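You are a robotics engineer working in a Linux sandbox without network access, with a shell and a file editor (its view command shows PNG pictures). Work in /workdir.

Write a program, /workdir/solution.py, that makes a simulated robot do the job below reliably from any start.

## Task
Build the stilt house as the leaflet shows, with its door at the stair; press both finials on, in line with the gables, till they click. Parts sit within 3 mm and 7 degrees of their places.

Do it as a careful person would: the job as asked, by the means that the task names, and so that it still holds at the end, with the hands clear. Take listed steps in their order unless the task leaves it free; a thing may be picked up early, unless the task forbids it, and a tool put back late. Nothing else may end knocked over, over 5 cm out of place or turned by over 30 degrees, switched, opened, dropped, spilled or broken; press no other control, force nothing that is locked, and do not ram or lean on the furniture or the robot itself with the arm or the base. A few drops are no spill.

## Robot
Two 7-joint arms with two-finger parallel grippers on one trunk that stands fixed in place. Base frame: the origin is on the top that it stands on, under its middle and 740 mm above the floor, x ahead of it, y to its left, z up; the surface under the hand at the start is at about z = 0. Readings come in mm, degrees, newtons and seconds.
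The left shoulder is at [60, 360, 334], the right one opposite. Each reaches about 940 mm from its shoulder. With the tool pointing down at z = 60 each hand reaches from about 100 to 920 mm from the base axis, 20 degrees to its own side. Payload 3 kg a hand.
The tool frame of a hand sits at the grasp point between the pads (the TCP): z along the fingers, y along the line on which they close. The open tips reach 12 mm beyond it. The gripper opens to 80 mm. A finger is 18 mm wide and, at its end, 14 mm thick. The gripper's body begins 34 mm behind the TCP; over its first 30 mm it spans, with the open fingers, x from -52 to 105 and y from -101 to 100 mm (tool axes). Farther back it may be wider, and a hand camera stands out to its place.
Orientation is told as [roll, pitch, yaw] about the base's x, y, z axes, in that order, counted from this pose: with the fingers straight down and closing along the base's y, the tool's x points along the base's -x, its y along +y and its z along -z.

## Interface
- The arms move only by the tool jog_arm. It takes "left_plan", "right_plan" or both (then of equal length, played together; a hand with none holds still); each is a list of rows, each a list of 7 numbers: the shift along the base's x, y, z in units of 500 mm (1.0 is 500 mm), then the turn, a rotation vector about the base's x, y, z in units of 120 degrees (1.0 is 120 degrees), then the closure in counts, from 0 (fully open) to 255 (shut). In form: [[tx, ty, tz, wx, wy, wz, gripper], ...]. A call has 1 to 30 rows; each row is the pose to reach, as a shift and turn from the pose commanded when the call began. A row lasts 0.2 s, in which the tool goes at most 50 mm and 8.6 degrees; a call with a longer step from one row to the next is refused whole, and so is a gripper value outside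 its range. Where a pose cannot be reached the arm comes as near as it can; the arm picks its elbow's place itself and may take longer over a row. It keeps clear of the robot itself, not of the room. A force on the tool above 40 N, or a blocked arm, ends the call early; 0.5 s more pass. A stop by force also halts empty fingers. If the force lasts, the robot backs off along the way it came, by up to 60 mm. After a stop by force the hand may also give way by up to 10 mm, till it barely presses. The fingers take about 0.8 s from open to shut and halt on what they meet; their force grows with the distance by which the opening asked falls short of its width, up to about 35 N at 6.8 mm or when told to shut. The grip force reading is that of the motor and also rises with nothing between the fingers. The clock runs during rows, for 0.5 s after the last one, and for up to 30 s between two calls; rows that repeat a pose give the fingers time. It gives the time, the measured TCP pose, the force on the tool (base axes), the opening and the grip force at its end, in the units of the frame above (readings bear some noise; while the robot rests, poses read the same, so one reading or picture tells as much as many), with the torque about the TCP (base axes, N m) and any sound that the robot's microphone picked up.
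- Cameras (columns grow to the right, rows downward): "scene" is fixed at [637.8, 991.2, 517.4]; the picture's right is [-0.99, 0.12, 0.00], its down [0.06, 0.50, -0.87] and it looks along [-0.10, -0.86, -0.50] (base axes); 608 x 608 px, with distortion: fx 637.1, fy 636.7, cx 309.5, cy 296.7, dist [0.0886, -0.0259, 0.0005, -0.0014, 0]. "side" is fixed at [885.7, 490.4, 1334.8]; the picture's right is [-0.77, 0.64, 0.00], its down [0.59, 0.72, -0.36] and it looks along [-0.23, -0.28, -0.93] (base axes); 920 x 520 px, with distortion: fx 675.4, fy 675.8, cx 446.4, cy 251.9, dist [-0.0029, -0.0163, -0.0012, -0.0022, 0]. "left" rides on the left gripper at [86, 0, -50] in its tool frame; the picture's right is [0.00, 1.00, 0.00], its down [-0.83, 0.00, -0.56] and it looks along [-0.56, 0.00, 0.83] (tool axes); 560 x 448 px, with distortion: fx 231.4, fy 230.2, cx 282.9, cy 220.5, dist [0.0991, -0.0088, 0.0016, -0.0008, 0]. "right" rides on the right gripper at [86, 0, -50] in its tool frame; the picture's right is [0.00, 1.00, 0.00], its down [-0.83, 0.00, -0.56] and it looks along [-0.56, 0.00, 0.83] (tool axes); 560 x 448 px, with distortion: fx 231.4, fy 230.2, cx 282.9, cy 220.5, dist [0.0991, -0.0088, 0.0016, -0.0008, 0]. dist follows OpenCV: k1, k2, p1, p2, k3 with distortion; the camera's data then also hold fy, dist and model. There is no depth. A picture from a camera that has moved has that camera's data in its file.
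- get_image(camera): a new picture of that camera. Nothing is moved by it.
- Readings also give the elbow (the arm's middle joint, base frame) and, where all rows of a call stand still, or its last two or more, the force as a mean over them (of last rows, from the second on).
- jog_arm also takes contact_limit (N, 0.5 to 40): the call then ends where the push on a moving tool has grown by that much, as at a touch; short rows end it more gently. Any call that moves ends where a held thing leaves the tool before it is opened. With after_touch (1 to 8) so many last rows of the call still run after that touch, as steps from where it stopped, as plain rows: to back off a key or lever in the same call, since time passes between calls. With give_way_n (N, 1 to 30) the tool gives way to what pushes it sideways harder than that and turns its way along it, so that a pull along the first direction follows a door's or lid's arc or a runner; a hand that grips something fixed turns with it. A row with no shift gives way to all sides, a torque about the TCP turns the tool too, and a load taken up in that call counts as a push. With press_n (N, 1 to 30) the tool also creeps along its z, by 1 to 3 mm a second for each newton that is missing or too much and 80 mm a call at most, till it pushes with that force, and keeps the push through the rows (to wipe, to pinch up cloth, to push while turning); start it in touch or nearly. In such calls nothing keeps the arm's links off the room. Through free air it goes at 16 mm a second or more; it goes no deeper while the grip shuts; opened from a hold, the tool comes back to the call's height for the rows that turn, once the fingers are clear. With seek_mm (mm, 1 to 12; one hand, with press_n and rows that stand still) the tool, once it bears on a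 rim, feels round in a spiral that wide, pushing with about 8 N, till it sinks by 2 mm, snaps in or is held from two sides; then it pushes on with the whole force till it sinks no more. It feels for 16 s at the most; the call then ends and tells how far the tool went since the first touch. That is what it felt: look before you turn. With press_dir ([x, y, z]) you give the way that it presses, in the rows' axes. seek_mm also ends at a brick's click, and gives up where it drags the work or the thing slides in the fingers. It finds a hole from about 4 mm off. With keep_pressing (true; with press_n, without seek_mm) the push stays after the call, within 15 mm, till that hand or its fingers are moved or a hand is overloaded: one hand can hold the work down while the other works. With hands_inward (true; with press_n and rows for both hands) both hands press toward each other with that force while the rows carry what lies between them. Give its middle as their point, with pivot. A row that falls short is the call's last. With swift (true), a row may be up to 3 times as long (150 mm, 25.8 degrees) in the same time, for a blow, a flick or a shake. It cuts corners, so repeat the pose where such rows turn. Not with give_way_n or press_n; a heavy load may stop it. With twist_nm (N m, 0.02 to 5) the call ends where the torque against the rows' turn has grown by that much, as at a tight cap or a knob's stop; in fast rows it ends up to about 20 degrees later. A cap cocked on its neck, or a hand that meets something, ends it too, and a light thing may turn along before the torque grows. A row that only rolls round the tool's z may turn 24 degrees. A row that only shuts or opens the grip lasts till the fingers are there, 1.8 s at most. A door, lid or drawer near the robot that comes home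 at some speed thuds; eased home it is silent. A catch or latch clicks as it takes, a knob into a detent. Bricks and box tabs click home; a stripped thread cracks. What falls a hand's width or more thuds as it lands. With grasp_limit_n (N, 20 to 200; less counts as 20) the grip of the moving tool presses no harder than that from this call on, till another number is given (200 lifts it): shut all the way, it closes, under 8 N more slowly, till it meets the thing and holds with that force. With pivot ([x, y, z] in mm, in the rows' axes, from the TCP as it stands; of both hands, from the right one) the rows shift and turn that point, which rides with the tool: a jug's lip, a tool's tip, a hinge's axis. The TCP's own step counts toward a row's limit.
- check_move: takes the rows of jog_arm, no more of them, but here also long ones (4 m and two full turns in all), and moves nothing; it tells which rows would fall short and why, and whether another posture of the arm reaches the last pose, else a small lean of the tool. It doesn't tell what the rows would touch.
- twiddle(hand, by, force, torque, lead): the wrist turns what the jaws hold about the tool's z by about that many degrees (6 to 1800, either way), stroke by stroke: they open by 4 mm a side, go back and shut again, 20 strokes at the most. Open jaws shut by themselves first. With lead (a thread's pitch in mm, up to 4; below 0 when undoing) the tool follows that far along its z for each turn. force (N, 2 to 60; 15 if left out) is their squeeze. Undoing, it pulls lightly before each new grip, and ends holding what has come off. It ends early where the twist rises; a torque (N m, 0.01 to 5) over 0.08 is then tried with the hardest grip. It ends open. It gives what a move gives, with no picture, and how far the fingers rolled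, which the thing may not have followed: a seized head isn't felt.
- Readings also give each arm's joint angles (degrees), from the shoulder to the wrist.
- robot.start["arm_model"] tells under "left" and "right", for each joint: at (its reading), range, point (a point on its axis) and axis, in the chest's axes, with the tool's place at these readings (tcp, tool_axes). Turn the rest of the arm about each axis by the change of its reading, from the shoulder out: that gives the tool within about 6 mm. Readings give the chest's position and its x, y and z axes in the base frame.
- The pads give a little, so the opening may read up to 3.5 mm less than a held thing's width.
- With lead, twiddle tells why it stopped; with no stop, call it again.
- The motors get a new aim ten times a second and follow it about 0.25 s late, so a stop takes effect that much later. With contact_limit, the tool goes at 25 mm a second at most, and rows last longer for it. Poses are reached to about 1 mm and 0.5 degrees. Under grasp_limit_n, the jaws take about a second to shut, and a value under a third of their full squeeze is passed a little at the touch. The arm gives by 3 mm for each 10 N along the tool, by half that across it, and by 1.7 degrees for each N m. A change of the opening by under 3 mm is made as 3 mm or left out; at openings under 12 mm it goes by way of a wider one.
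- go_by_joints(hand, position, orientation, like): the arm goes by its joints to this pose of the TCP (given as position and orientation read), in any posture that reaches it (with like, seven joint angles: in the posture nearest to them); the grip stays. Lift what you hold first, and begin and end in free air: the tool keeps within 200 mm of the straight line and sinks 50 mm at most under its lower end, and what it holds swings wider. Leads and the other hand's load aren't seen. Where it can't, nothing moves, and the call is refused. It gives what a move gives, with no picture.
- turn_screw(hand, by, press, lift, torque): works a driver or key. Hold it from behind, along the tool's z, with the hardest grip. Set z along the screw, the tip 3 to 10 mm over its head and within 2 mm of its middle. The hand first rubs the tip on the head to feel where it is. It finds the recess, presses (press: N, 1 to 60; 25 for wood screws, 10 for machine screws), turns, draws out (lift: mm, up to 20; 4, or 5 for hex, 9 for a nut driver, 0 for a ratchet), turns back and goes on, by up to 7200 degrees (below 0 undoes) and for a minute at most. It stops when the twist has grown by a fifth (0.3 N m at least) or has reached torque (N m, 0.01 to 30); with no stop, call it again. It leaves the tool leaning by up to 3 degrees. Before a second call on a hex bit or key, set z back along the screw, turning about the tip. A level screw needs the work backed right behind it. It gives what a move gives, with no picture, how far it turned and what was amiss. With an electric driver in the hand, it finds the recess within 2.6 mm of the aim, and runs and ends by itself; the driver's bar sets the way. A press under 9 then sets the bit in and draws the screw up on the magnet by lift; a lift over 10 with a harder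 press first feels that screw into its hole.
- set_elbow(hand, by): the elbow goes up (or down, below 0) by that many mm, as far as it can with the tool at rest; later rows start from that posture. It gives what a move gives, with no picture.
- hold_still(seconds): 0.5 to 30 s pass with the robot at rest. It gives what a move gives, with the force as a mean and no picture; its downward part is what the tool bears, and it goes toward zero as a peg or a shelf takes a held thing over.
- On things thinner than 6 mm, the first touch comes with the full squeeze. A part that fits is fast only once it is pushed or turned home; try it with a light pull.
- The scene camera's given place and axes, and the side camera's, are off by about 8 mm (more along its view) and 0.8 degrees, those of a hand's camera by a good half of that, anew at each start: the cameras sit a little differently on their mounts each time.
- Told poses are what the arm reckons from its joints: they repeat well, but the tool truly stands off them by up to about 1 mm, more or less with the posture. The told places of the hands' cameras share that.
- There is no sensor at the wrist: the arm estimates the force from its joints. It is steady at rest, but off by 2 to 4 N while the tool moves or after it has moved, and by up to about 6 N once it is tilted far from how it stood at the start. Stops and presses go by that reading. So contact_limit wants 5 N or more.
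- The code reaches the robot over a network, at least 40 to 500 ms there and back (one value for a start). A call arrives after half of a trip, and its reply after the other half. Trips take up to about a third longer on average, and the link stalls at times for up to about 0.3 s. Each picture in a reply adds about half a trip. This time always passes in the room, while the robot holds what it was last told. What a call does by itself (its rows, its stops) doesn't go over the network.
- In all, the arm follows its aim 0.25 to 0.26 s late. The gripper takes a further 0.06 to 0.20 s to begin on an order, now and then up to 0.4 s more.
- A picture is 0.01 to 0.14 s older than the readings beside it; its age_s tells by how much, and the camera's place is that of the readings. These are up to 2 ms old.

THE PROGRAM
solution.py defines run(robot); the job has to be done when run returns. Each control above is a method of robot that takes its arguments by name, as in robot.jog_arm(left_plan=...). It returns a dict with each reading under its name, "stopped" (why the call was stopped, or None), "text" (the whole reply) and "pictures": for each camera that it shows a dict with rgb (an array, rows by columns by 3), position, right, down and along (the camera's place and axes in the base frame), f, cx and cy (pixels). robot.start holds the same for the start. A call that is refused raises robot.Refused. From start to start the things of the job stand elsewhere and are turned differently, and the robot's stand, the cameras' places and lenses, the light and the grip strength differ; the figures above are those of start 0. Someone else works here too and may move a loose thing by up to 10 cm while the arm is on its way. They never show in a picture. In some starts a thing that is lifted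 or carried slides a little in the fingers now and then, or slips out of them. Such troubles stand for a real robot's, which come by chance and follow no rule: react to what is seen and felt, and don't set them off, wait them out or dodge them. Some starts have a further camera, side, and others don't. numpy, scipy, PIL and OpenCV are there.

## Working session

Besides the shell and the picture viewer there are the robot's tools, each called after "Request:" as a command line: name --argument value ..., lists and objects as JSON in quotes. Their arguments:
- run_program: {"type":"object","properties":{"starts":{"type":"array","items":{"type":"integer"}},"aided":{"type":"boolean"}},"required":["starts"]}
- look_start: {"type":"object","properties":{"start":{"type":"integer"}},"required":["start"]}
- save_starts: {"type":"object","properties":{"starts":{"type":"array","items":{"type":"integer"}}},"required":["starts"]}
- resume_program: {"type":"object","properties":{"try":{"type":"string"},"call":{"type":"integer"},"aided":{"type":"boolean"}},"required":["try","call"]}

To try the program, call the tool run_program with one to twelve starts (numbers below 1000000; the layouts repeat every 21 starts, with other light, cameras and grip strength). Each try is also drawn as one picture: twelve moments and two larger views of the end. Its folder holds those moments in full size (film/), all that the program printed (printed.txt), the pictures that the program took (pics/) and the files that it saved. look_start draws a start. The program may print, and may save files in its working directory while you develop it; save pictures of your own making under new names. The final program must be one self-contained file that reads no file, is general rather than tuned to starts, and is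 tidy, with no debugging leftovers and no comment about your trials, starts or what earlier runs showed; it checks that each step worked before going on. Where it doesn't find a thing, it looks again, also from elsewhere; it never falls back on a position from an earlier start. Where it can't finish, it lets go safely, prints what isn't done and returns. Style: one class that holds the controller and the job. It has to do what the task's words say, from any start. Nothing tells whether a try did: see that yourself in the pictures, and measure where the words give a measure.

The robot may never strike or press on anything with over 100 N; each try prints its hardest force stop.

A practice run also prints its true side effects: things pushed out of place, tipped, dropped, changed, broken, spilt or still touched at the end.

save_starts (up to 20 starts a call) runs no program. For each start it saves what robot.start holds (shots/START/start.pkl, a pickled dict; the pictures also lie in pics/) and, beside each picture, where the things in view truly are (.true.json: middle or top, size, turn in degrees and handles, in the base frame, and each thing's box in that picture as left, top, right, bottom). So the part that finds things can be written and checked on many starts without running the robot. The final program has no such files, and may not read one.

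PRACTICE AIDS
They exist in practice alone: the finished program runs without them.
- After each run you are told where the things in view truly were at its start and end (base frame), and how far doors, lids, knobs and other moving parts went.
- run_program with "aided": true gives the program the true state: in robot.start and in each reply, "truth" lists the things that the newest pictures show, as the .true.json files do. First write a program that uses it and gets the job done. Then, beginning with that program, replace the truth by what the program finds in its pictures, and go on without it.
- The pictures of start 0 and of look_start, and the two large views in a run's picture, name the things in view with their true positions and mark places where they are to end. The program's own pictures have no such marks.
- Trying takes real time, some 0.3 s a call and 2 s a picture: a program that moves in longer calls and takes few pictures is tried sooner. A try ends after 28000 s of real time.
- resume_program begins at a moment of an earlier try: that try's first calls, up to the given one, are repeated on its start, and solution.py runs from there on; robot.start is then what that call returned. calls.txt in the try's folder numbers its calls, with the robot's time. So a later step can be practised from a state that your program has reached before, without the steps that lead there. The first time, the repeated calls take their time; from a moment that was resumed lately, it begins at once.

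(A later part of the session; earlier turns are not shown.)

```bash
cd /workdir; cat $(ls src/p*.py | LC_ALL=C sort) > /tmp/s.py; python - <<'E'
import ast,re
s=open('/tmp/s.py').read(); t=ast.parse(s); c=[n for n in t.body if isinstance(n,ast.ClassDef)][0]
F=[n for n in c.body if isinstance(n,ast.FunctionDef)]
print(len(F),'methods; unused:',[f.name for f in F if not re.search(r'(self|\))\.'+f.name+r'\b',s)])
print('consts once:',[x for x in set(re.findall(r'\b[A-Z_]{4,}\b',s)) if s.count(x)<2])
print('no doc:',[f.name for f in F if not ast.get_docstring(f)])
print('longest:',sorted([(f.end_lineno-f.lineno,f.name) for f in F])[-8:])
import collections; print(collections.Counter(min(len(l)//5*5,125) for l in s.split('\n') if len(l)>99))
for i,l in enumerate(s.split('\n')):
    if len(l)>120: print(i,len(l),l.strip()[:60])
E
python -m pyflakes --version; python -m pycodestyle --version; cat /tmp/f3.txt | cut -c1-150
```

```text
239 methods; unused: ['__init__']
consts once: ['INTER_CUBIC', 'BORDER_REPLICATE', 'INTER_AREA']
no doc: ['__init__', 'unit', 'raised', 'spun', 'rectangle', 'oval', 'rounded', 'on_plane', 'prism', 'covered', 'make_shapes', 'rack_shape', 'on_top', 'on_both_faces', 'board_shape', 'stilt_shape', 'floor_shape', 'windows', 'wall_shape', 'gable_shape', 'jar_shape', 'stair_shape', 'roof_shape', 'finial_shape', 'leaflet_shape', 'make_arm', 'note_readings', 'other', 'glide', 'set_opening', 'look', 'make_view', 'box_planes', 'camera', 'in_picture', 'middle', 'lowest', 'without', 'make_thing', 'best_poses', 'scattered', 'on_table', 'gap_between', 'is_loose', 'holder', 'present_grasp', 'ledges', 'miss', 'house', 'home', 'approach', 'pick', 'measure_house', 'release', 'of_kind', 'goals', 'lay_aside', 'can_lift', 'empty_hands', 'fill', 'occupant', 'open_seats',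 'build', 'run']
longest: [(23, 'post_watcher'), (23, 'room_at'), (23, 'take_stock'), (24, 'grasps'), (27, 'options'), (29, 'make_shape'), (30, 'press_on'), (37, 'fit')]
Counter({100: 82, 105: 38, 110: 26, 115: 14, 120: 1})
1912 124 near = [each for each in self.without(self.standing(), check
1 ok 34s  
2 ok 36s  
3 ok 41s fini.A 
python3.13: No module named pyflakes
python3.13: No module named pycodestyle
```

```bash
cd /workdir/src; awk 'length>110 {print FILENAME":"FNR": "$0}' p*.py
```

```text
p2_shapes.py:134:             + [((x, 42 * side, 4), (0, 0, 1), 8, (0,), self.FAIR_COST) for x in (0, -62, 62) for side in (-1, 1)])
p2_shapes.py:196:                                + [((0, 0, 10), (0, 1, 0), 54, (10, 16)), ((0, 21.6, 28.5), (0, 0, 1), 57, (0, 10))])
p5_views.py:113:         return norm(self.carry(thing.pose, thing.shape.corners) - self.carry(start, thing.shape.corners), axis=1).max()
p6_search.py:169:         if lowest < -4 or any(self.covered(each.shape.planes, self.carry(inv(each.pose), points)).mean() > 0.22
p6_search.py:192:         poses = poses[self.on_table(places) & (not near or norm(places[:, :2] - near[0][:2], axis=1) < near[1])]
p6_search.py:206:         return self.changed(view, image=cv2.resize(view.image, None, fx=scale, fy=scale, interpolation=cv2.INTER_AREA),
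p7_room.py:49:         box, slide = np.array([[shape.middle - shape.half, shape.middle + shape.half]]), min(0.4 * shape.radius, 20)
p7_room.py:50:         return min(self.carry(pose, shape.corners)[:, 2].min(), self.box_gap(box, pose, things, 25 + slide)) - slide
p7_room.py:125:             lambda each: gap(each) > min(self.TRAVEL_GAP - 3, slack + 0.2 * norm((each.tool - start.tool)[:2])),
p7_room.py:149:         return stance.tool[2, 3] > 160 and all(norm((stance.tool - vain)[:, 3]) > 80 for vain in stance.vain[-4:])
p7_room.py:168:                 if drift < min(14, self.leeway(there, coming[0].joints) - 2) and self.keeps_to(first[-1], second):
p7_room.py:170:                 if drift < 150 and self.keeps_to(second[0], second) and self.may_swing(first[-1], second[0].joints):
p8_plan.py:38:         points = dict.fromkeys(tuple(pinch[0]) for pinch in thing.shape.pinches if thing.shape.radius < self.SMALL)
p8_plan.py:44:             tool = self.raised(tool, max(0, self.lowest(thing) + 1 - self.least(self.hand_boxes(10)[:2], tool, 2)))
p8_plan.py:217:         return [self.moved(part.pose, (*(spot - self.middle(part)[:2]), -self.lowest(part))) for part in parts]
p8_plan.py:261:                 and all(self.hand_gap(self.over(tool, height), 0, things, 6) > 3 for height in (0, 12, 30, 60))]
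p8_plan.py:267:         return sum(self.covered(each.shape.planes, self.carry(inv(each.pose), points)).sum() for each in others)
p8_plan.py:284:         """Shifts by which a part is free to slide: on and off what is below it, but not onto another ledge."""
p8_plan.py:286:         checks = [(self.raised(thing.pose, 4), things), (self.raised(self.laid_flat(thing), 4), self.ledges(things))]
p8_plan.py:293:                 if np.greater(overlaps, allowed).any() or self.from_edge((self.middle(thing) + shift)[:2]) < margin:
p8_plan.py:301:         below = [each for each in self.ledges(things) if self.overlap(thing, self.raised(thing.pose, -3), [each]) > 3]
p8_plan.py:337:         edges = [(each[:, :1] + self.CUBE_EDGES * (each[:, 1:] - each[:, :1])).reshape(-1, 3) for each in boxes]
p8_plan.py:351:         poses = [self.pose(place, (0, 0, yaw)) @ self.pose(turn=(0, roll, 0)) @ level @ self.pose(-thing.shape.middle)
p8_plan.py:354:         costs = sum(self.awkwardness(option.arm, np.array(poses) @ option.grasp.tool, 110) for option in options)
p8_plan.py:430:             if (stance and abs(stance.joints[4]) < 110 and min(self.gap_between(stance, each) for each in stances) > 30
p90_stock.py:22:                     if len(views) < count and all(abs((heading - each + 180) % 360 - 180) > 35 for each in taken):
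p90_stock.py:160:         return any(self.depth_in(planes, self.carry(inv(outer.pose) @ inner.pose, inner.shape.cloud.T)).max() > 4
p90_stock.py:187:         return self.raised(thing.pose, -max(0, (points[:, 2] - self.levels(points, self.standing(thing))).min()))
p90_stock.py:213:             near = [each for each in self.without(self.standing(), checked + self.missing) if each.kind not in self.FIXTURES
p91_handle.py:149:         top, out, tool = (self.over(thing.pose @ plan.grasp.tool, height) for height in (plan.pick.rise, 29, 0))
p91_handle.py:280:         thing.seat = next((seat for seat in self.seats if seat.kind == thing.kind and self.sits(thing, seat)), None)
p92_job.py:66:                          self.plan_move(thing, goals, dearest=self.FAIR_COST) or self.plan_regrip(thing, goals))
```

```bash
cd /workdir/dev; cp -r ../src /tmp/src_before_tidy; grep -n "shape.corners\|shape.cloud" ../src/*.py | cut -c8-190
```

```text
p5_views.py:113:        return norm(self.carry(thing.pose, thing.shape.corners) - self.carry(start, thing.shape.corners), axis=1).max()
p5_views.py:116:        return self.carry(thing.pose, thing.shape.corners)[:, 2].min()
p6_search.py:172:        below = self.carry(self.raised(thing.pose, -6), shape.cloud.T)
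p7_room.py:23:                points = np.float32(seen[:3, :3]) @ thing.shape.cloud + np.float32(seen[:3, 3:])
p7_room.py:50:        return min(self.carry(pose, shape.corners)[:, 2].min(), self.box_gap(box, pose, things, 25 + slide)) - slide
p7_room.py:60:                points = self.carry(thing.pose, thing.shape.cloud.T[::3])
p8_plan.py:6:        x, y, z = self.carry(inv(tool), shape.cloud.T).T
p8_plan.py:45:            x, y, z = self.carry(inv(tool) @ thing.pose, thing.shape.cloud.T).T
p8_plan.py:84:        points = self.carry(pose, thing.shape.cloud.T[::4])
p8_plan.py:201:        others = np.vstack([self.carry(each.pose, each.shape.cloud.T[::5])[:, :2]
p8_plan.py:265:        points = self.carry(pose, thing.shape.cloud.T[::2])
p8_plan.py:302:        tall = np.vstack([self.carry(each.pose, each.shape.cloud.T[::5]) for each in things])
p8_plan.py:306:            level = self.levels(self.carry(part.pose, part.shape.cloud.T[::4]), below).max()
p90_stock.py:41:        hull = ConvexHull(shape.corners)
p90_stock.py:46:                          - (poses[:, 2, :3] @ shape.corners.T).min(axis=1))
p90_stock.py:118:        corners = np.vstack([self.carry(thing.pose, thing.shape.corners)[:, :2] for thing in self.things])
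p90_stock.py:160:        return any(self.depth_in(planes, self.carry(inv(outer.pose) @ inner.pose, inner.shape.cloud.T)).max() > 4
p90_stock.py:186:        points = self.carry(thing.pose, thing.shape.cloud.T[::4])
p92_job.py:61:                       key=lambda each: cdist(self.carry(each.pose, each.shape.corners), places).min())
```

```bash
cd /workdir/dev; cat > /tmp/tidy1.py <<'E'
import sys; sys.path.insert(0,'/workdir/dev')
from ed import *
# ---- head
f='/workdir/src/p0_head.py'; s=open(f).read(); a=s.index('class StiltHouseBuilder'); b=s.index('    def __init__')
s=s[:a]+'''class StiltHouseBuilder:
    """The controller of both arms, and the job that it does.

    It works with these kinds of records:
      thing   a part or a fixture: its kind, shape and pose, the seat it is in, and whether it went astray
      seat    a step of the leaflet: the kind of part, the thing that bears it, and its pose there
      arm     an arm's model, joints and tool, with its load; a stance is an arm as it would stand
      view    a picture with its camera
      grasp   the tool's pose on a part, with the width between the pads
      access  an arm's stances low at a part and clear above it
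      plan    an arm and a grasp, with the accesses to pick a part up and to set it down
    A mishap raises RuntimeError. That ends the attempt, and the job goes on from what is then seen.
    """

    HANDS = ("left", "right")
    TOOL_DOWN = np.diag([-1.0, 1.0, -1.0, 1.0])
    CAMERA_PLACE = np.array([86.0, 0.0, -50.0])
    CAMERA_AXIS = np.array([-0.56, 0.0, 0.83])
    FULL_OPENING = 80.0
    # The ranges of hue and of saturation, and the most brightness, where the table counts as white.
    TINTS = {"any": (0, 0, 1, 0, 0), "grey": (-60, 300, 0, 0.16, 2), "pale": (28, 65, 0.12, 0.33, 2),
             "green": (80, 135, 0.2, 1, 2), "teal": (140, 195, 0.2, 1, 2), "red": (-12, 12, 0.4, 1, 2),
             "clay": (8, 31, 0.28, 0.9, 2), "brown": (10, 62, 0.27, 0.8, 0.66),
             "tan": (30, 39.5, 0.3, 0.55, 2), "yellow": (38, 52, 0.36, 1, 2)}
    COLOURS = list(TINTS)
    RACKS = {"wall rack": ("window wall", "door wall", "gable", "gable"), "stilt rack": ("stilt",) * 4}
    FIXTURES = (*RACKS, "leaflet")
    # Whence each hand looks over its side: the point aimed at, distance, heading and dip.
    OUTLOOKS = {"right": [((500, -170, 0), 400, 10, 72), ((520, -170, 0), 400, 90, 65),
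                          ((490, -130, 0), 420, 160, 58)],
                "left": [((580, 430, 0), 400, 0, 75), ((600, 450, 0), 400, -70, 80),
                         ((520, 200, 0), 420, -90, 70), ((320, 430, 0), 420, -170, 62),
                         ((330, 130, 50), 420, -160, 60)]}
    # Points along the edges of a unit cube.
    CUBE_EDGES = np.array([np.roll((share, a, b), k) for a in (0, 1) for b in (0, 1)
                           for k in range(3) for share in np.linspace(0, 1, 30)])
    DEPTH_GRID = 4  # pixels to a cell of a depth map
    LEAST_MERIT = 0.35  # from which a part counts as made out in the pictures
    SHALLOW = (9.6, 10.4, 11.2, 12)  # how far the tool stays back from a flat part held by its edges
    SMALL = 45  # the radius up to which a part may be tumbled, or gripped anyhow
    FAIR_COST = 150  # from which it is better to lay a part down and grip it anew
    NUDGES = (0, 0, 1.5, -1.5)  # how far aside of its aim, along the pads, a part is set in at each try
    PASSING_SLACK = 12  # how much wider than a part the fingers open when it goes from hand to hand
    TRAVEL_GAP = 14.0  # the room that an arm on its way keeps to all else
    ROW_SHIFT, CARRYING_SHIFT, ROW_TURN = 45.0, 16.0, 8.0  # the longest steps from row to row

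'''+s[b:]
open(f,'w').write(s)
sub('p4',"np.array([86, 0, -50]) + distance * np.array([-0.56, 0, 0.83])","self.CAMERA_PLACE + distance * self.CAMERA_AXIS")
# ---- shapes
sub('p2','''each with its face's normal; facts are kept with the shape.
''','''each with its face's normal; hooks are the places of windows along x. The facts are kept
        with the shape: its main colour, and its pinches. A pinch is a point, the line along which
        the fingers close on it, the width there, how far the tool may stay back, and any extra cost.
''')
sub('p2','''        return Record(planes=planes, edges=edges, skin=skin[spots], colours=colours[spots],
                      corners=corners,
                      cloud=np.float32(np.vstack([corners, edges[:, :3], skin[:, :3]]).T.copy()),
                      step=step,
                      middle=(low + high) / 2, half=(high - low) / 2,
                      radius=norm(high - low) / 2, grasps=None, hooks=hooks,
                      twins=''','''        return Record(planes=planes, edges=edges, skin=skin[spots], colours=colours[spots], corners=corners,
                      cloud=np.float32(np.vstack([corners, edges[:, :3], skin[:, :3]]).T.copy()),
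                      middle=(low + high) / 2, half=(high - low) / 2, radius=norm(high - low) / 2,
                      step=step, hooks=hooks, grasps=None,
                      twins=''')
sub('p2',"self.FAIR_COST) for x in (0, -62, 62) for side in (-1, 1)])","self.FAIR_COST)\n               for x in (0, -62, 62) for side in (-1, 1)])")
sub('p2',"(10, 16)), ((0, 21.6","(10, 16)),\n                                  ((0, 21.6")
sub('p2','''    def covered(self, solids, points):
''','''    def covered(self, solids, points):
        """Which points lie within any of the solids."""
''')
sub('p2','''    def on_top(self, outlines, height, up=1.0):
''','''    def on_top(self, outlines, height, up=1.0):
        """Lines on a level face."""
''')
sub('p2','''    def on_both_faces(self, outlines):
''','''    def on_both_faces(self, outlines):
        """Lines on both faces of a wall or a gable."""
''')
# ---- views
method('p5','travelled','''
    def corners(self, thing):
        return self.carry(thing.pose, thing.shape.corners)

    def points(self, thing, stride=1):
        """Points all over a thing; with a stride, only every so many of them."""
        return self.carry(thing.pose, thing.shape.cloud.T[::stride])

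    def travelled(self, thing, start):
        """How far any corner of a thing is from where it was at an earlier pose."""
        return norm(self.corners(thing) - self.carry(start, thing.shape.corners), axis=1).max()
''')
sub('p5',"self.carry(thing.pose, thing.shape.corners)[:, 2].min()","self.corners(thing)[:, 2].min()")
sub('p5','''    def camera(view):
''','''    def camera(view):
        """The pose of a view's camera: as told, then righted for its mount and for this picture."""
''')
sub('p5','''    @staticmethod
    def box_planes(boxes):''','''    def within(self, thing, points):
        """Which points lie within a thing."""
        return self.covered(thing.shape.planes, self.carry(inv(thing.pose), points))

    @staticmethod
    def box_planes(boxes):''')
s=open('/workdir/src/p5_views.py').read(); w=s[s.index('    def within('):s.index('    @staticmethod\n    def box_planes')]; s=s.replace(w,''); s=s.replace('    def travelled(',w+'    def travelled('); open('/workdir/src/p5_views.py','w').write(s)
method('p6','may_lie','''
    def may_lie(self, thing):
        """Whether a thing would rest on something without reaching into anything."""
        others, skin, lowest = self.without(self.things, [thing]), thing.shape.skin[:200], self.lowest(thing)
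        inner = self.carry(thing.pose, skin[:, :3] - 2 * skin[:, 3:])
        if lowest < -4 or any(self.within(each, inner).mean() > 0.22 for each in others):
            return False
        return lowest < 17 or any(self.within(each, self.points(thing) - (0, 0, 6)).any() for each in others)
''')
sub('p6','''        poses = poses[self.on_table(places) & (not near or norm(places[:, :2] - near[0][:2], axis=1) < near[1])]
''','''        close = not near or norm(places[:, :2] - near[0][:2], axis=1) < near[1]
        poses = poses[self.on_table(places) & close]
''')
sub('p6','''        return self.changed(view, image=cv2.resize(view.image, None, fx=scale, fy=scale, interpolation=cv2.INTER_AREA),
                            focus=view.focus * scale, centre=(view.centre + 0.5) * scale - 0.5,
                            maps=view.maps if scale == 1 else None, play=0)''','''        image = cv2.resize(view.image, None, fx=scale, fy=scale, interpolation=cv2.INTER_AREA)
        return self.changed(view, image=image, maps=view.maps if scale == 1 else None, play=0,
                            focus=view.focus * scale, centre=(view.centre + 0.5) * scale - 0.5)''')
sub('p6','''    def best_poses(self, shape, poses, scores, count):
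''','''    def best_poses(self, shape, poses, scores, count):
        """So many poses with the best scores, no two of them alike."""
''')
sub('p6','''    def on_table(places):
''','''    def on_table(places):
        """Which places lie in the space before the robot that the hands can work in."""
''')
# ---- room
sub('p7','''        box, slide = np.array([[shape.middle - shape.half, shape.middle + shape.half]]), min(0.4 * shape.radius, 20)
        return min(self.carry(pose, shape.corners)[:, 2].min(), self.box_gap(box, pose, things, 25 + slide)) - slide''',
'''        box = np.array([[shape.middle - shape.half, shape.middle + shape.half]])
        height, slide = self.carry(pose, shape.corners)[:, 2].min(), min(0.4 * shape.radius, 20)
        return min(height, self.box_gap(box, pose, things, 25 + slide)) - slide''')
sub('p7','''                points = self.carry(thing.pose, thing.shape.cloud.T[::3])
                gap = min(gap, (cdist(near[:, :3], points) - near[:, 3:]).min() - 5)''','''                gap = min(gap, (cdist(near[:, :3], self.points(thing, 3)) - near[:, 3:]).min() - 5)''')
method('p7','clear_run','''
    def clear_run(self, start, poses, gap):
        """An arm's stances at these poses for as long as it stays clear by a measure.

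        An arm that starts in a tight spot has to gain room as it goes.
        """
        slack = gap(start) - 1

        def is_clear(stance):
            return gap(stance) > min(self.TRAVEL_GAP - 3, slack + 0.2 * norm((stance.tool - start.tool)[:2]))

        return list(itertools.takewhile(is_clear, self.following(start, poses)))
''')
sub('p7','''        return stance.tool[2, 3] > 160 and all(norm((stance.tool - vain)[:, 3]) > 80 for vain in stance.vain[-4:])''',
'''        untried = all(norm((stance.tool - vain)[:, 3]) > 80 for vain in stance.vain[-4:])
        return untried and stance.tool[2, 3] > 160''')
sub('p7','''                drift = abs(first[-1].joints - second[0].joints).max()
                if drift < min(14, self.leeway(there, coming[0].joints) - 2) and self.keeps_to(first[-1], second):
                    return [first + second[1:]]
                if drift < 150 and self.keeps_to(second[0], second) and self.may_swing(first[-1], second[0].joints):
''','''                before, after = first[-1], second[0]
                drift = abs(before.joints - after.joints).max()
                if drift < bearable and self.keeps_to(before, second):
                    return [first + second[1:]]
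                if drift < 150 and self.keeps_to(after, second) and self.may_swing(before, after.joints):
''')
sub('p7','''        twist = self.twist(here.tool, there.tool)
''','''        twist, bearable = self.twist(here.tool, there.tool), min(14, self.leeway(there, coming[0].joints) - 2)
''')
# ---- plan
method('p8','rough_grasps','''
    def rough_grasps(self, thing):
        """Grips across a small part as it lies, from any side. The pads will turn it as they shut."""
        places = list(dict.fromkeys(tuple(pinch[0]) for pinch in thing.shape.pinches))
        places = self.carry(thing.pose, np.array(places[:3])) if thing.shape.radius < self.SMALL else []
        fingers, grasps = self.hand_boxes(10)[:2], []
        for place, yaw, lean, back in itertools.product(places, range(0, 360, 15), range(-60, 61, 15),
                                                        (3, 7, 10)):
            tool = (self.pose(place, (0, 0, yaw)) @ self.pose(turn=(0, lean, 0))
                    @ self.TOOL_DOWN @ self.pose((0, 0, -back)))
            tool = self.raised(tool, max(0, self.lowest(thing) + 1 - self.least(fingers, tool, 2)))
            x, y, z = self.carry(inv(tool), self.points(thing)).T
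            between = y[(abs(x) < 12) & (z < 14)]
            if len(between):
                low, high = between.min(), between.max()
                grasps.append(Record(tool=inv(thing.pose) @ tool @ self.pose((0, (low + high) / 2, 0)),
                                     width=high - low, rough=True, cost=3 * (high - low) + back ** 2))
        return grasps
''')
sub('p8','''        others = np.vstack([self.carry(each.pose, each.shape.cloud.T[::5])[:, :2]
                            for each in self.standing(thing)])''','''        others = np.vstack([self.points(each, 5)[:, :2] for each in self.standing(thing)])''')
sub('p8',"-self.lowest(part))) for part in parts]","-self.lowest(part)))\n                for part in parts]")
sub('p8','''                and all(self.hand_gap(self.over(tool, height), 0, things, 6) > 3 for height in (0, 12, 30, 60))]''',
'''                and all(self.hand_gap(self.over(tool, height), 0, things, 6) > 3
                        for height in (0, 12, 30, 60))]''')
sub('p8',"sum(self.covered(each.shape.planes, self.carry(inv(each.pose), points)).sum() for each in others)","sum(self.within(each, points).sum() for each in others)")
method('p8','free_slides','''
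    def free_slides(self, thing, below):
        """Shifts by which a part may slide: on and off what is below it, but not onto another ledge."""
        things, place = self.without(self.standing(thing), below), self.middle(thing)[:2]
        checks = [(self.raised(thing.pose, 4), things),
                  (self.raised(self.laid_flat(thing), 4), self.ledges(things))]
        allowed = [self.overlap(thing, *check) for check in checks]
        margin = min(30, self.from_edge(place) - 1)
        for heading in range(0, 360, 15):
            for length in range(5, 211, 5):
                shift = length * self.spun(heading)[:3, 0]
                overlaps = [self.overlap(thing, self.moved(pose, shift), others) for pose, others in checks]
                if np.greater(overlaps, allowed).any() or self.from_edge(place + shift[:2]) < margin:
                    break
                if length % 30 == 0:
                    yield shift
''')
sub('p8','''        below = [each for each in self.ledges(things) if self.overlap(thing, self.raised(thing.pose, -3), [each]) > 3]
        tall = np.vstack([self.carry(each.pose, each.shape.cloud.T[::5]) for each in things])''','''        sunk = self.raised(thing.pose, -3)
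        below = [each for each in self.ledges(things) if self.overlap(thing, sunk, [each]) > 3]
        tall = np.vstack([self.points(each, 5) for each in things])''')
sub('p8',"self.levels(self.carry(part.pose, part.shape.cloud.T[::4]), below)","self.levels(self.points(part, 4), below)")
sub('p8',".reshape(-1, 3) for each in boxes]",".reshape(-1, 3)\n                 for each in boxes]")
sub('p8','''        poses = [self.pose(place, (0, 0, yaw)) @ self.pose(turn=(0, roll, 0)) @ level @ self.pose(-thing.shape.middle)
                 for place in ((560, -100, 250), (560, 100, 280), (600, 0, 330))
                 for yaw in (0, -25, 25) for roll in range(0, 360, 30)]
        costs = sum(self.awkwardness(option.arm, np.array(poses) @ option.grasp.tool, 110) for option in options)''',
'''        poses = [self.pose(place, (0, 0, yaw)) @ self.pose(turn=(0, roll, 0))
                 for place in ((560, -100, 250), (560, 100, 280), (600, 0, 330))
                 for yaw in (0, -25, 25) for roll in range(0, 360, 30)]
        poses = np.array(poses) @ level @ self.pose(-thing.shape.middle)
        costs = sum(self.awkwardness(option.arm, poses @ option.grasp.tool, 110) for option in options)''')
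sub('p8','''            if (stance and abs(stance.joints[4]) < 110 and min(self.gap_between(stance, each) for each in stances) > 30
''','''            if (stance and abs(stance.joints[4]) < 110
                    and min(self.gap_between(stance, each) for each in stances) > 30
''')
sub('p8','''    def ledges(self, things):
''','''    def ledges(self, things):
        """The low, flat things that a fallen part may lie on."""
''')
# ---- stock
sub('p90','''                    if len(views) < count and all(abs((heading - each + 180) % 360 - 180) > 35 for each in taken):
                        if view := self.look_from(arm, place, distance, heading, dip):
                            views.append(view)
                            taken.append(heading)''','''                    wanted = len(views) < count and all(abs((heading - each + 180) % 360 - 180) > 35
                                                        for each in taken)
                    if wanted and (view := self.look_from(arm, place, distance, heading, dip)):
                        views.append(view)
                        taken.append(heading)''')
sub('p90',"self.carry(thing.pose, thing.shape.corners)[:, :2] for thing in self.things","self.corners(thing)[:, :2] for thing in self.things")
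sub('p90',"self.carry(inv(outer.pose) @ inner.pose, inner.shape.cloud.T)","self.carry(inv(outer.pose), self.points(inner))")
sub('p90','''        points = self.carry(thing.pose, thing.shape.cloud.T[::4])
        return self.raised(thing.pose, -max(0, (points[:, 2] - self.levels(points, self.standing(thing))).min()))''',
'''        points = self.points(thing, 4)
        heights = points[:, 2] - self.levels(points, self.standing(thing))
        return self.raised(thing.pose, -max(0, heights.min()))''')
sub('p90',''' if each.kind not in self.FIXTURES
                    and norm''','''
                    if each.kind not in self.FIXTURES
                    and norm''')
sub('p90','''    def miss(self, thing):
''','''    def miss(self, thing):
        """Notes that a thing is not where it was taken to be."""
''')
# ---- handle
sub('p91',"        top, out, tool = (self.over(thing.pose @ plan.grasp.tool, height) for height in (plan.pick.rise, 29, 0))","        top, out, tool = (self.over(thing.pose @ plan.grasp.tool, height)\n                          for height in (plan.pick.rise, 29, 0))")
sub('p91',"        thing.seat = next((seat for seat in self.seats if seat.kind == thing.kind and self.sits(thing, seat)), None)","        seats = (seat for seat in self.seats if seat.kind == thing.kind and self.sits(thing, seat))\n        thing.seat = next(seats, None)")
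sub('p91','''    def home(seat):
''','''    def home(seat):
        """The pose of a part that sits in a seat."""
''')
sub('p91','''    def pick(self, thing, plan):
''','''    def pick(self, thing, plan):
        """Goes to a part, looks whether it is still there, grips it and lifts it."""
''')
# ---- job
sub('p92',"cdist(self.carry(each.pose, each.shape.corners), places)","cdist(self.corners(each), places)")
sub('p92','''                helps = (self.can_lift(thing) if stuck else
                         self.plan_move(thing, goals, dearest=self.FAIR_COST) or self.plan_regrip(thing, goals))''',
'''                helps = self.can_lift(thing) if stuck else (
                    self.plan_move(thing, goals, dearest=self.FAIR_COST) or self.plan_regrip(thing, goals))''')
sub('p92','''    def fill(self, seat):
''','''    def fill(self, seat):
        """Brings a part into a seat while the other hand watches, and checks that it sits."""
''')
sub('p92','''    def build(self):
''','''    def build(self):
        """Does the leaflet's steps in their order, until a look at the house finds nothing amiss."""
''')
sub('p92',"if norm(self.roof_slip()) > 0.7:","if not self.open_seats() and norm(self.roof_slip()) > 0.7:")
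E
python /tmp/tidy1.py && cd /workdir && awk 'length>110 {print FILENAME":"FNR": "$0}' src/p*.py; cat $(ls src/p*.py | LC_ALL=C sort) > /tmp/s.py; python -c "
import ast; ast.parse(open('/tmp/s.py').read())"; grep -n "\.points\b\|\.corners\b" /tmp/s.py | grep "self\.points\b[^(]\|self\.corners\b[^(]"; grep -n -B2 -A1 "# -----" /tmp/s.py | grep -v "^--" | awk 'NR%4==1 || NR%4==2' | cut -c1-60; cat /tmp/f3.txt | cut -c1-150
```

```text
77-        self.note_readings(robot.start)
78-
151-        return -(planes[:, :3] @ points.T + planes[:, 3:
152-
402-        return self.make_shape(solids, paint, lines, ste
403-
526-                         [(-47, -100, -155), (47, 100, -
527-
596-        return self.moved(tool, np.asarray(target) - too
597-
725-        return self.corners(thing)[:, 2].min()
726-
843-        return Record(kind=kind, shape=self.shapes[kind]
844-
1067-        _, merit, thing.pose = max(tried, key=lambda ea
1068-        return merit
1296-        raise RuntimeError(f"the {arm.name} hand finds 
1297-
1488-        return next((option for option in options if se
1489-
1542-        return None
1543-
1632-        return None
1633-
1709-        return None
1710-
1744-                return
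1745-        self.park(watcher, *stances)
1865-        self.table = corners.min(axis=0), corners.max(a
1866-
1971-            self.jog(arm, [stance.tool for stance in wa
1972-
2293-            raise RuntimeError("the finial does not cli
2294-
1 ok 34s  
2 ok 36s  
3 ok 41s fini.A 
5 ok 70s stai.A fini.A 
6 ok 31s stai.A 
```

```bash
cd /workdir; echo >> src/p6_search.py; echo >> src/p8_plan.py; head -2 src/p7_room.py src/p90_stock.py | cut -c1-80; sleep 560; sort -n /tmp/f3.txt | cut -c1-150 | tr '\n' ';'
```

```text
==> src/p7_room.py <==
    # ------------------------------------------------------------------ keeping


==> src/p90_stock.py <==
    # ------------------------------------------------------------------ taking 

1 ok 34s  ;2 ok 36s  ;3 ok 41s fini.A ;5 ok 70s stai.A fini.A ;6 ok 31s stai.A ;7 ok 39s stai.A fini.A fini.A !arms 3 !arms 3 !arms 3 !arms 3 ;8 ok 27s  ;9 ok 29s  !reach left !reach left v143/86 ;10 ok 34s  ;11 ok 56s stai.A ;12 FAIL the finial cannot be gripped 47s  the finial cannot be gripped. the finial cannot be gripped. ;13 ok 32s  ;14 ok 55s stai.A ;15 ok 25s  ;16 ok 33s stai.A ;17 ok 27s  ;18 ok 36s fini.A ;19 ok 41s  ;20 ok 39s stai.A ;21 ok 32s  ;23 ok 32s  ;
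```

```bash
cd /workdir/dev; export OMP_NUM_THREADS=1 OPENBLAS_NUM_THREADS=1; cat > t15.py <<'E'
from fake3 import *
import cv2
def top(b):
    im=np.full((420,560,3),255,np.uint8); px=lambda P:np.int32((np.array([750,800])-P[:,1::-1])*0.5)
    for t in sorted(b.things,key=lambda t:b.middle(t)[2]):
        P=b.carry(t.pose,t.shape.edges[:,:3])
        for p,z in zip(px(P),P[:,2]): cv2.circle(im,tuple(map(int,p)),0,(255,0,0) if t.kind in('finial','jar') else (0,int(max(0,200-2*z)),int(min(255,2*z))),-1)
    for x,y,z,r in b.feet[[0,5]]: cv2.circle(im,tuple(map(int,px(np.array([[x,y]]))[0])),int(r/2),(0,0,0),1)
    return im
ims=[]
for a in sys.argv[1:]:
    t0=time.time(); b=made(int(a)); print(a,f'{time.time()-t0:.0f}s',[(t.kind[:4],*b.middle(t)[:2].round().tolist()) for t in b.things if t.kind in('jar','finial','stair','board')],flush=True); ims.append(top(b))
mosaic(ims,'/workdir/v/a.png',cols=min(2,len(ims)),labels=sys.argv[1:])
E
timeout 200 python t15.py 12 7 22 4
```

```text
12 1s [('boar', 509.0, 115.0), ('stai', 526.0, 585.0), ('jar', 471.0, 539.0), ('fini', 260.0, 304.0), ('fini', 664.0, 470.0)]
7 1s [('boar', 494.0, 69.0), ('stai', 447.0, 481.0), ('jar', 531.0, 456.0), ('fini', 254.0, 300.0), ('fini', 232.0, 452.0)]
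22 1s [('boar', 554.0, 103.0), ('stai', 316.0, 393.0), ('jar', 407.0, 445.0), ('fini', 402.0, 23.0), ('fini', 403.0, 185.0)]
4 1s [('boar', 529.0, 114.0), ('stai', 701.0, 544.0), ('jar', 697.0, 369.0), ('fini', 351.0, 332.0), ('fini', 305.0, 346.0)]
```

View /workdir/v/a.png

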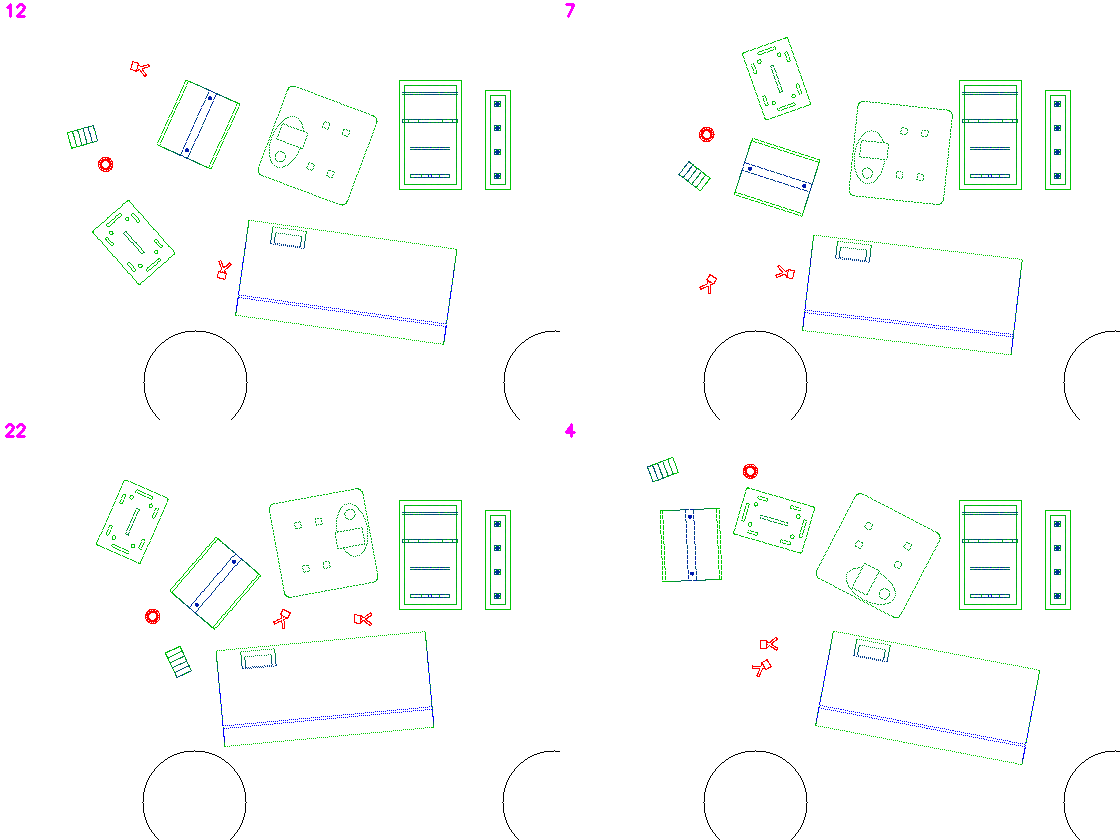

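```bash
cd /workdir/dev; export OMP_NUM_THREADS=1 OPENBLAS_NUM_THREADS=1; cat > t16.py <<'E'
from fake3 import *
class L(list):
    def append(s,x): print(f'{time.time()-t0:.0f}s',x,flush=True); list.append(s,x)
b=made(int(sys.argv[1])); log=L(); faked(b,log); t0=time.time()
for n in('plan_pass','plan_regrip','clear_neighbour','plan_tumble','set_down'):
    def w(*a,f=getattr(b,n),n=n,**k):
        t=time.time(); r=f(*a,**k); print(f'   {n} {getattr(a[0],"kind","")} {b.middle(a[0]) if hasattr(a[0],"kind") else ""} {bool(r)} {time.time()-t:.0f}s',flush=True); return r
    setattr(b,n,w)
b.build()
E
timeout 280 python t16.py 4 | cut -c1-100 | tail -22; timeout 280 python t16.py 22 | cut -c1-100 | tail -22
```

```text
2s stil r 0/0 c24
4s stil r 0/0 c12
6s stil r 0/0 c27
8s stil r 0/0 c12
11s floo l 0/0 c3
14s wind r 10/10 c31
16s door l 0/0 c28 g8
18s gabl l 0/0 c19
22s gabl r 0/0 c10
   plan_regrip jar [697. 369.  16.] False 86s
   plan_tumble jar [697. 369.  16.] False 0s
   plan_regrip jar [697. 369.  16.] False 86s
   plan_pass finial [403. 185.   8.] False 20s
   plan_regrip finial [402.  23.   8.] False 1s
   plan_tumble finial [402.  23.   8.] False 0s
   clear_neighbour finial [402.  23.   8.] False 14s
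   plan_pass finial [402.  23.   8.] False 20s
Trying again: the finial cannot be gripped.
109s SEEK
   plan_regrip finial [402.  23.   8.] False 1s
   plan_tumble finial [402.  23.   8.] False 0s
   clear_neighbour finial [402.  23.   8.] False 14s
   plan_pass finial [402.  23.   8.] False 20s
   plan_pass finial [403. 185.   8.] False 22s
   plan_regrip finial [403. 185.   8.] False 1s
   plan_tumble finial [403. 185.   8.] False 0s
   clear_neighbour finial [403. 185.   8.] False 14s
   plan_pass finial [403. 185.   8.] False 20s
Trying again: the finial cannot be gripped.
214s SEEK
   plan_pass finial [403. 185.   8.] False 20s
   plan_regrip finial [403. 185.   8.] False 1s
   plan_tumble finial [403. 185.   8.] False 0s
   clear_neighbour finial [403. 185.   8.] False 15s
```

```bash
cd /workdir/dev; pkill xargs; pkill -f fake3.py; sort -n /tmp/f3.txt | tail -n +22 | cut -c1-150 | tr '\n' ';'; ./build.sh dev ""; export OMP_NUM_THREADS=1 OPENBLAS_NUM_THREADS=1; cat > t17.py <<'E'
"""t17.py seed n [goal|pick]: why no hand gets to seat n's goal, or to its part"""
from fake3 import *
import collections
def built(seed,n):
    b=made(seed); b.seats=b.make_seats()
    for seat in b.seats[:n]:
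        t=b.candidates(seat)[0]; t.pose=b.home(seat); t.seat=seat; seat.clicked=True
    return b
def reason(b,a,th,pose,g,o):
    tool,things=pose@g.tool,b.standing(th); st=b.stance(a,tool,opening=o,load=th,grasp=inv(g.tool))
    if not st: return 'no ik' if b.posture_for(a,tool) is None else 'strain'
    if b.link_gap(st,things)<14: return 'link '+min((b.link_gap(st,[t]),t.kind) for t in things)[1]*int(b.link_gap(st,[])>14)
    return 'OK' if b.access(a,th,pose,g,o) else 'way'
def why(b,th,poses,most,grasps=None,slacks=(3,5,8)):
    C=collections.defaultdict(list); things=b.standing(th); seen=set()
    for pose in poses:
      for g in grasps or b.grasps(th.shape):
        tool=pose@g.tool; lean=b.lean(tool,(0,0,-1)); key=(tool+.013).round(1).tobytes()
        if lean>most or key in seen or b.least(b.hand_boxes(10),tool,2)<=-1: continue
        seen.add(key); c,o=b.room_at(th,pose,g,slacks,False)
        if not o:
            gaps=[(min(b.hand_gap(b.over(tool,h),g.width+6,[t],10) for h in (0,12,30,60)),t.kind) for t in things]
            m=min(gaps); C['table' if m[0]<2 and max(gaps)[0]<2 else m[1] if m[0]<2 else 'own'].append(0); continue
        for a in b.arms.values(): C[a.name[0]+' '+reason(b,a,th,pose,g,o)].append((round(b.twist(b.TOOL_DOWN,tool)),round(lean),round(c+g.cost)))
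    for k,v in sorted(C.items()): print('  ',k,len(v),sorted(v,key=lambda x:x[2])[:5] if v[0] else '')
if __name__=='__main__':
    b=built(int(sys.argv[1]),int(sys.argv[2])); seat=b.seats[int(sys.argv[2])]
    for th in b.candidates(seat):
        print(th.kind,b.middle(th),'seat',b.home(seat)[:3,3])
        if sys.argv[3]=='goal': why(b,th,b.goals(seat)[:1 if th.kind=='jar' else 99],95); break
        why(b,th,[th.pose],65,None if sys.argv[3]=='pick' else b.rough_grasps(th),(2.5,4,7,10))
E
python t17.py 4 9 goal; python t17.py 12 13 pick;  python t17.py 12 13 rough
```

```text
23 ok 32s  ;24 ok 41s stai.A ;25 ok 31s  ;26 ok 54s stai.A ;27 ok 96s stai.A ;28 ok 67s stai.A fini.A ;29 ok 55s fini.A ;30 ok 37s  ;31 ok 45s  ;32 ok 48s fini.A ;33 ok 52s fini.A ;34 ok 46s  ;35 ok 46s  ;36 ok 70s fini.A fini.A ;37 ok 50s  ;38 ok 53s stai.A ;39 ok 59s stai.A fini.A ;40 ok 62s fini.A ;41 ok 55s jar .A stai.A ;42 ok 45s stai.A fini.A ;43 ok 45s  the jar has slid too far in the fingers. ;jar [697. 369.  16.] seat [452. 101.  13.]
   board 71 
   door wall 569 
   floor 21 
   gable 6 
   l link leaflet 3 [(-43, 20, 18), (-43, 20, 25), (-43, 20, 44)]
   l no ik 1 [(152, 40, 43)]
   l strain 7 [(167, 40, 11), (167, 40, 20), (167, 40, 29), (167, 45, 29), (-178, 40, 30)]
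   leaflet 138 
   r link leaflet 6 [(167, 40, 11), (167, 40, 20), (167, 40, 29), (167, 45, 29), (152, 40, 43)]
   r strain 5 [(-43, 20, 18), (-43, 20, 25), (-178, 40, 30), (-43, 20, 44), (-178, 40, 51)]
   table 48 
finial [260. 304.   8.] seat [447. 114. 188.]
   leaflet 144 
   table 78 
finial [260. 304.   8.] seat [447. 114. 188.]
   leaflet 908 
   table 324 
```

```bash
cd /workdir; wc -l src/*; cat dev/build.sh; cat dev/ff.sh; ls runs | tail -5
```

```text
    78 src/p0_head.py
    74 src/p1_geometry.py
   251 src/p2_shapes.py
   124 src/p3_arm.py
    70 src/p4_motion.py
   247 src/p5_views.py
   225 src/p6_search.py
   228 src/p7_room.py
   450 src/p8_plan.py
   226 src/p90_stock.py
   322 src/p91_handle.py
   220 src/p92_job.py
  2515 total
#!/bin/bash
# build.sh final | dev ["extra python" | file]
cd /workdir
cat $(ls src/p*.py | LC_ALL=C sort) > solution.py
if [ "$1" != final ]; then cat dev/harness.py >> solution.py; if [ -f "$2" ]; then cat "$2" >> solution.py; else echo -e "$2" >> solution.py; fi; fi
python -c "import solution"
#!/bin/bash
cd /workdir/dev; export OMP_NUM_THREADS=1 OPENBLAS_NUM_THREADS=1
echo ${@:-$(seq 0 20)} | tr ' ' '\n' | timeout 560 xargs -P2 -n1 python fake.py 2>&1 | sort -n
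034_start5
034_start6
034_start7
034_start8
034_start9
```

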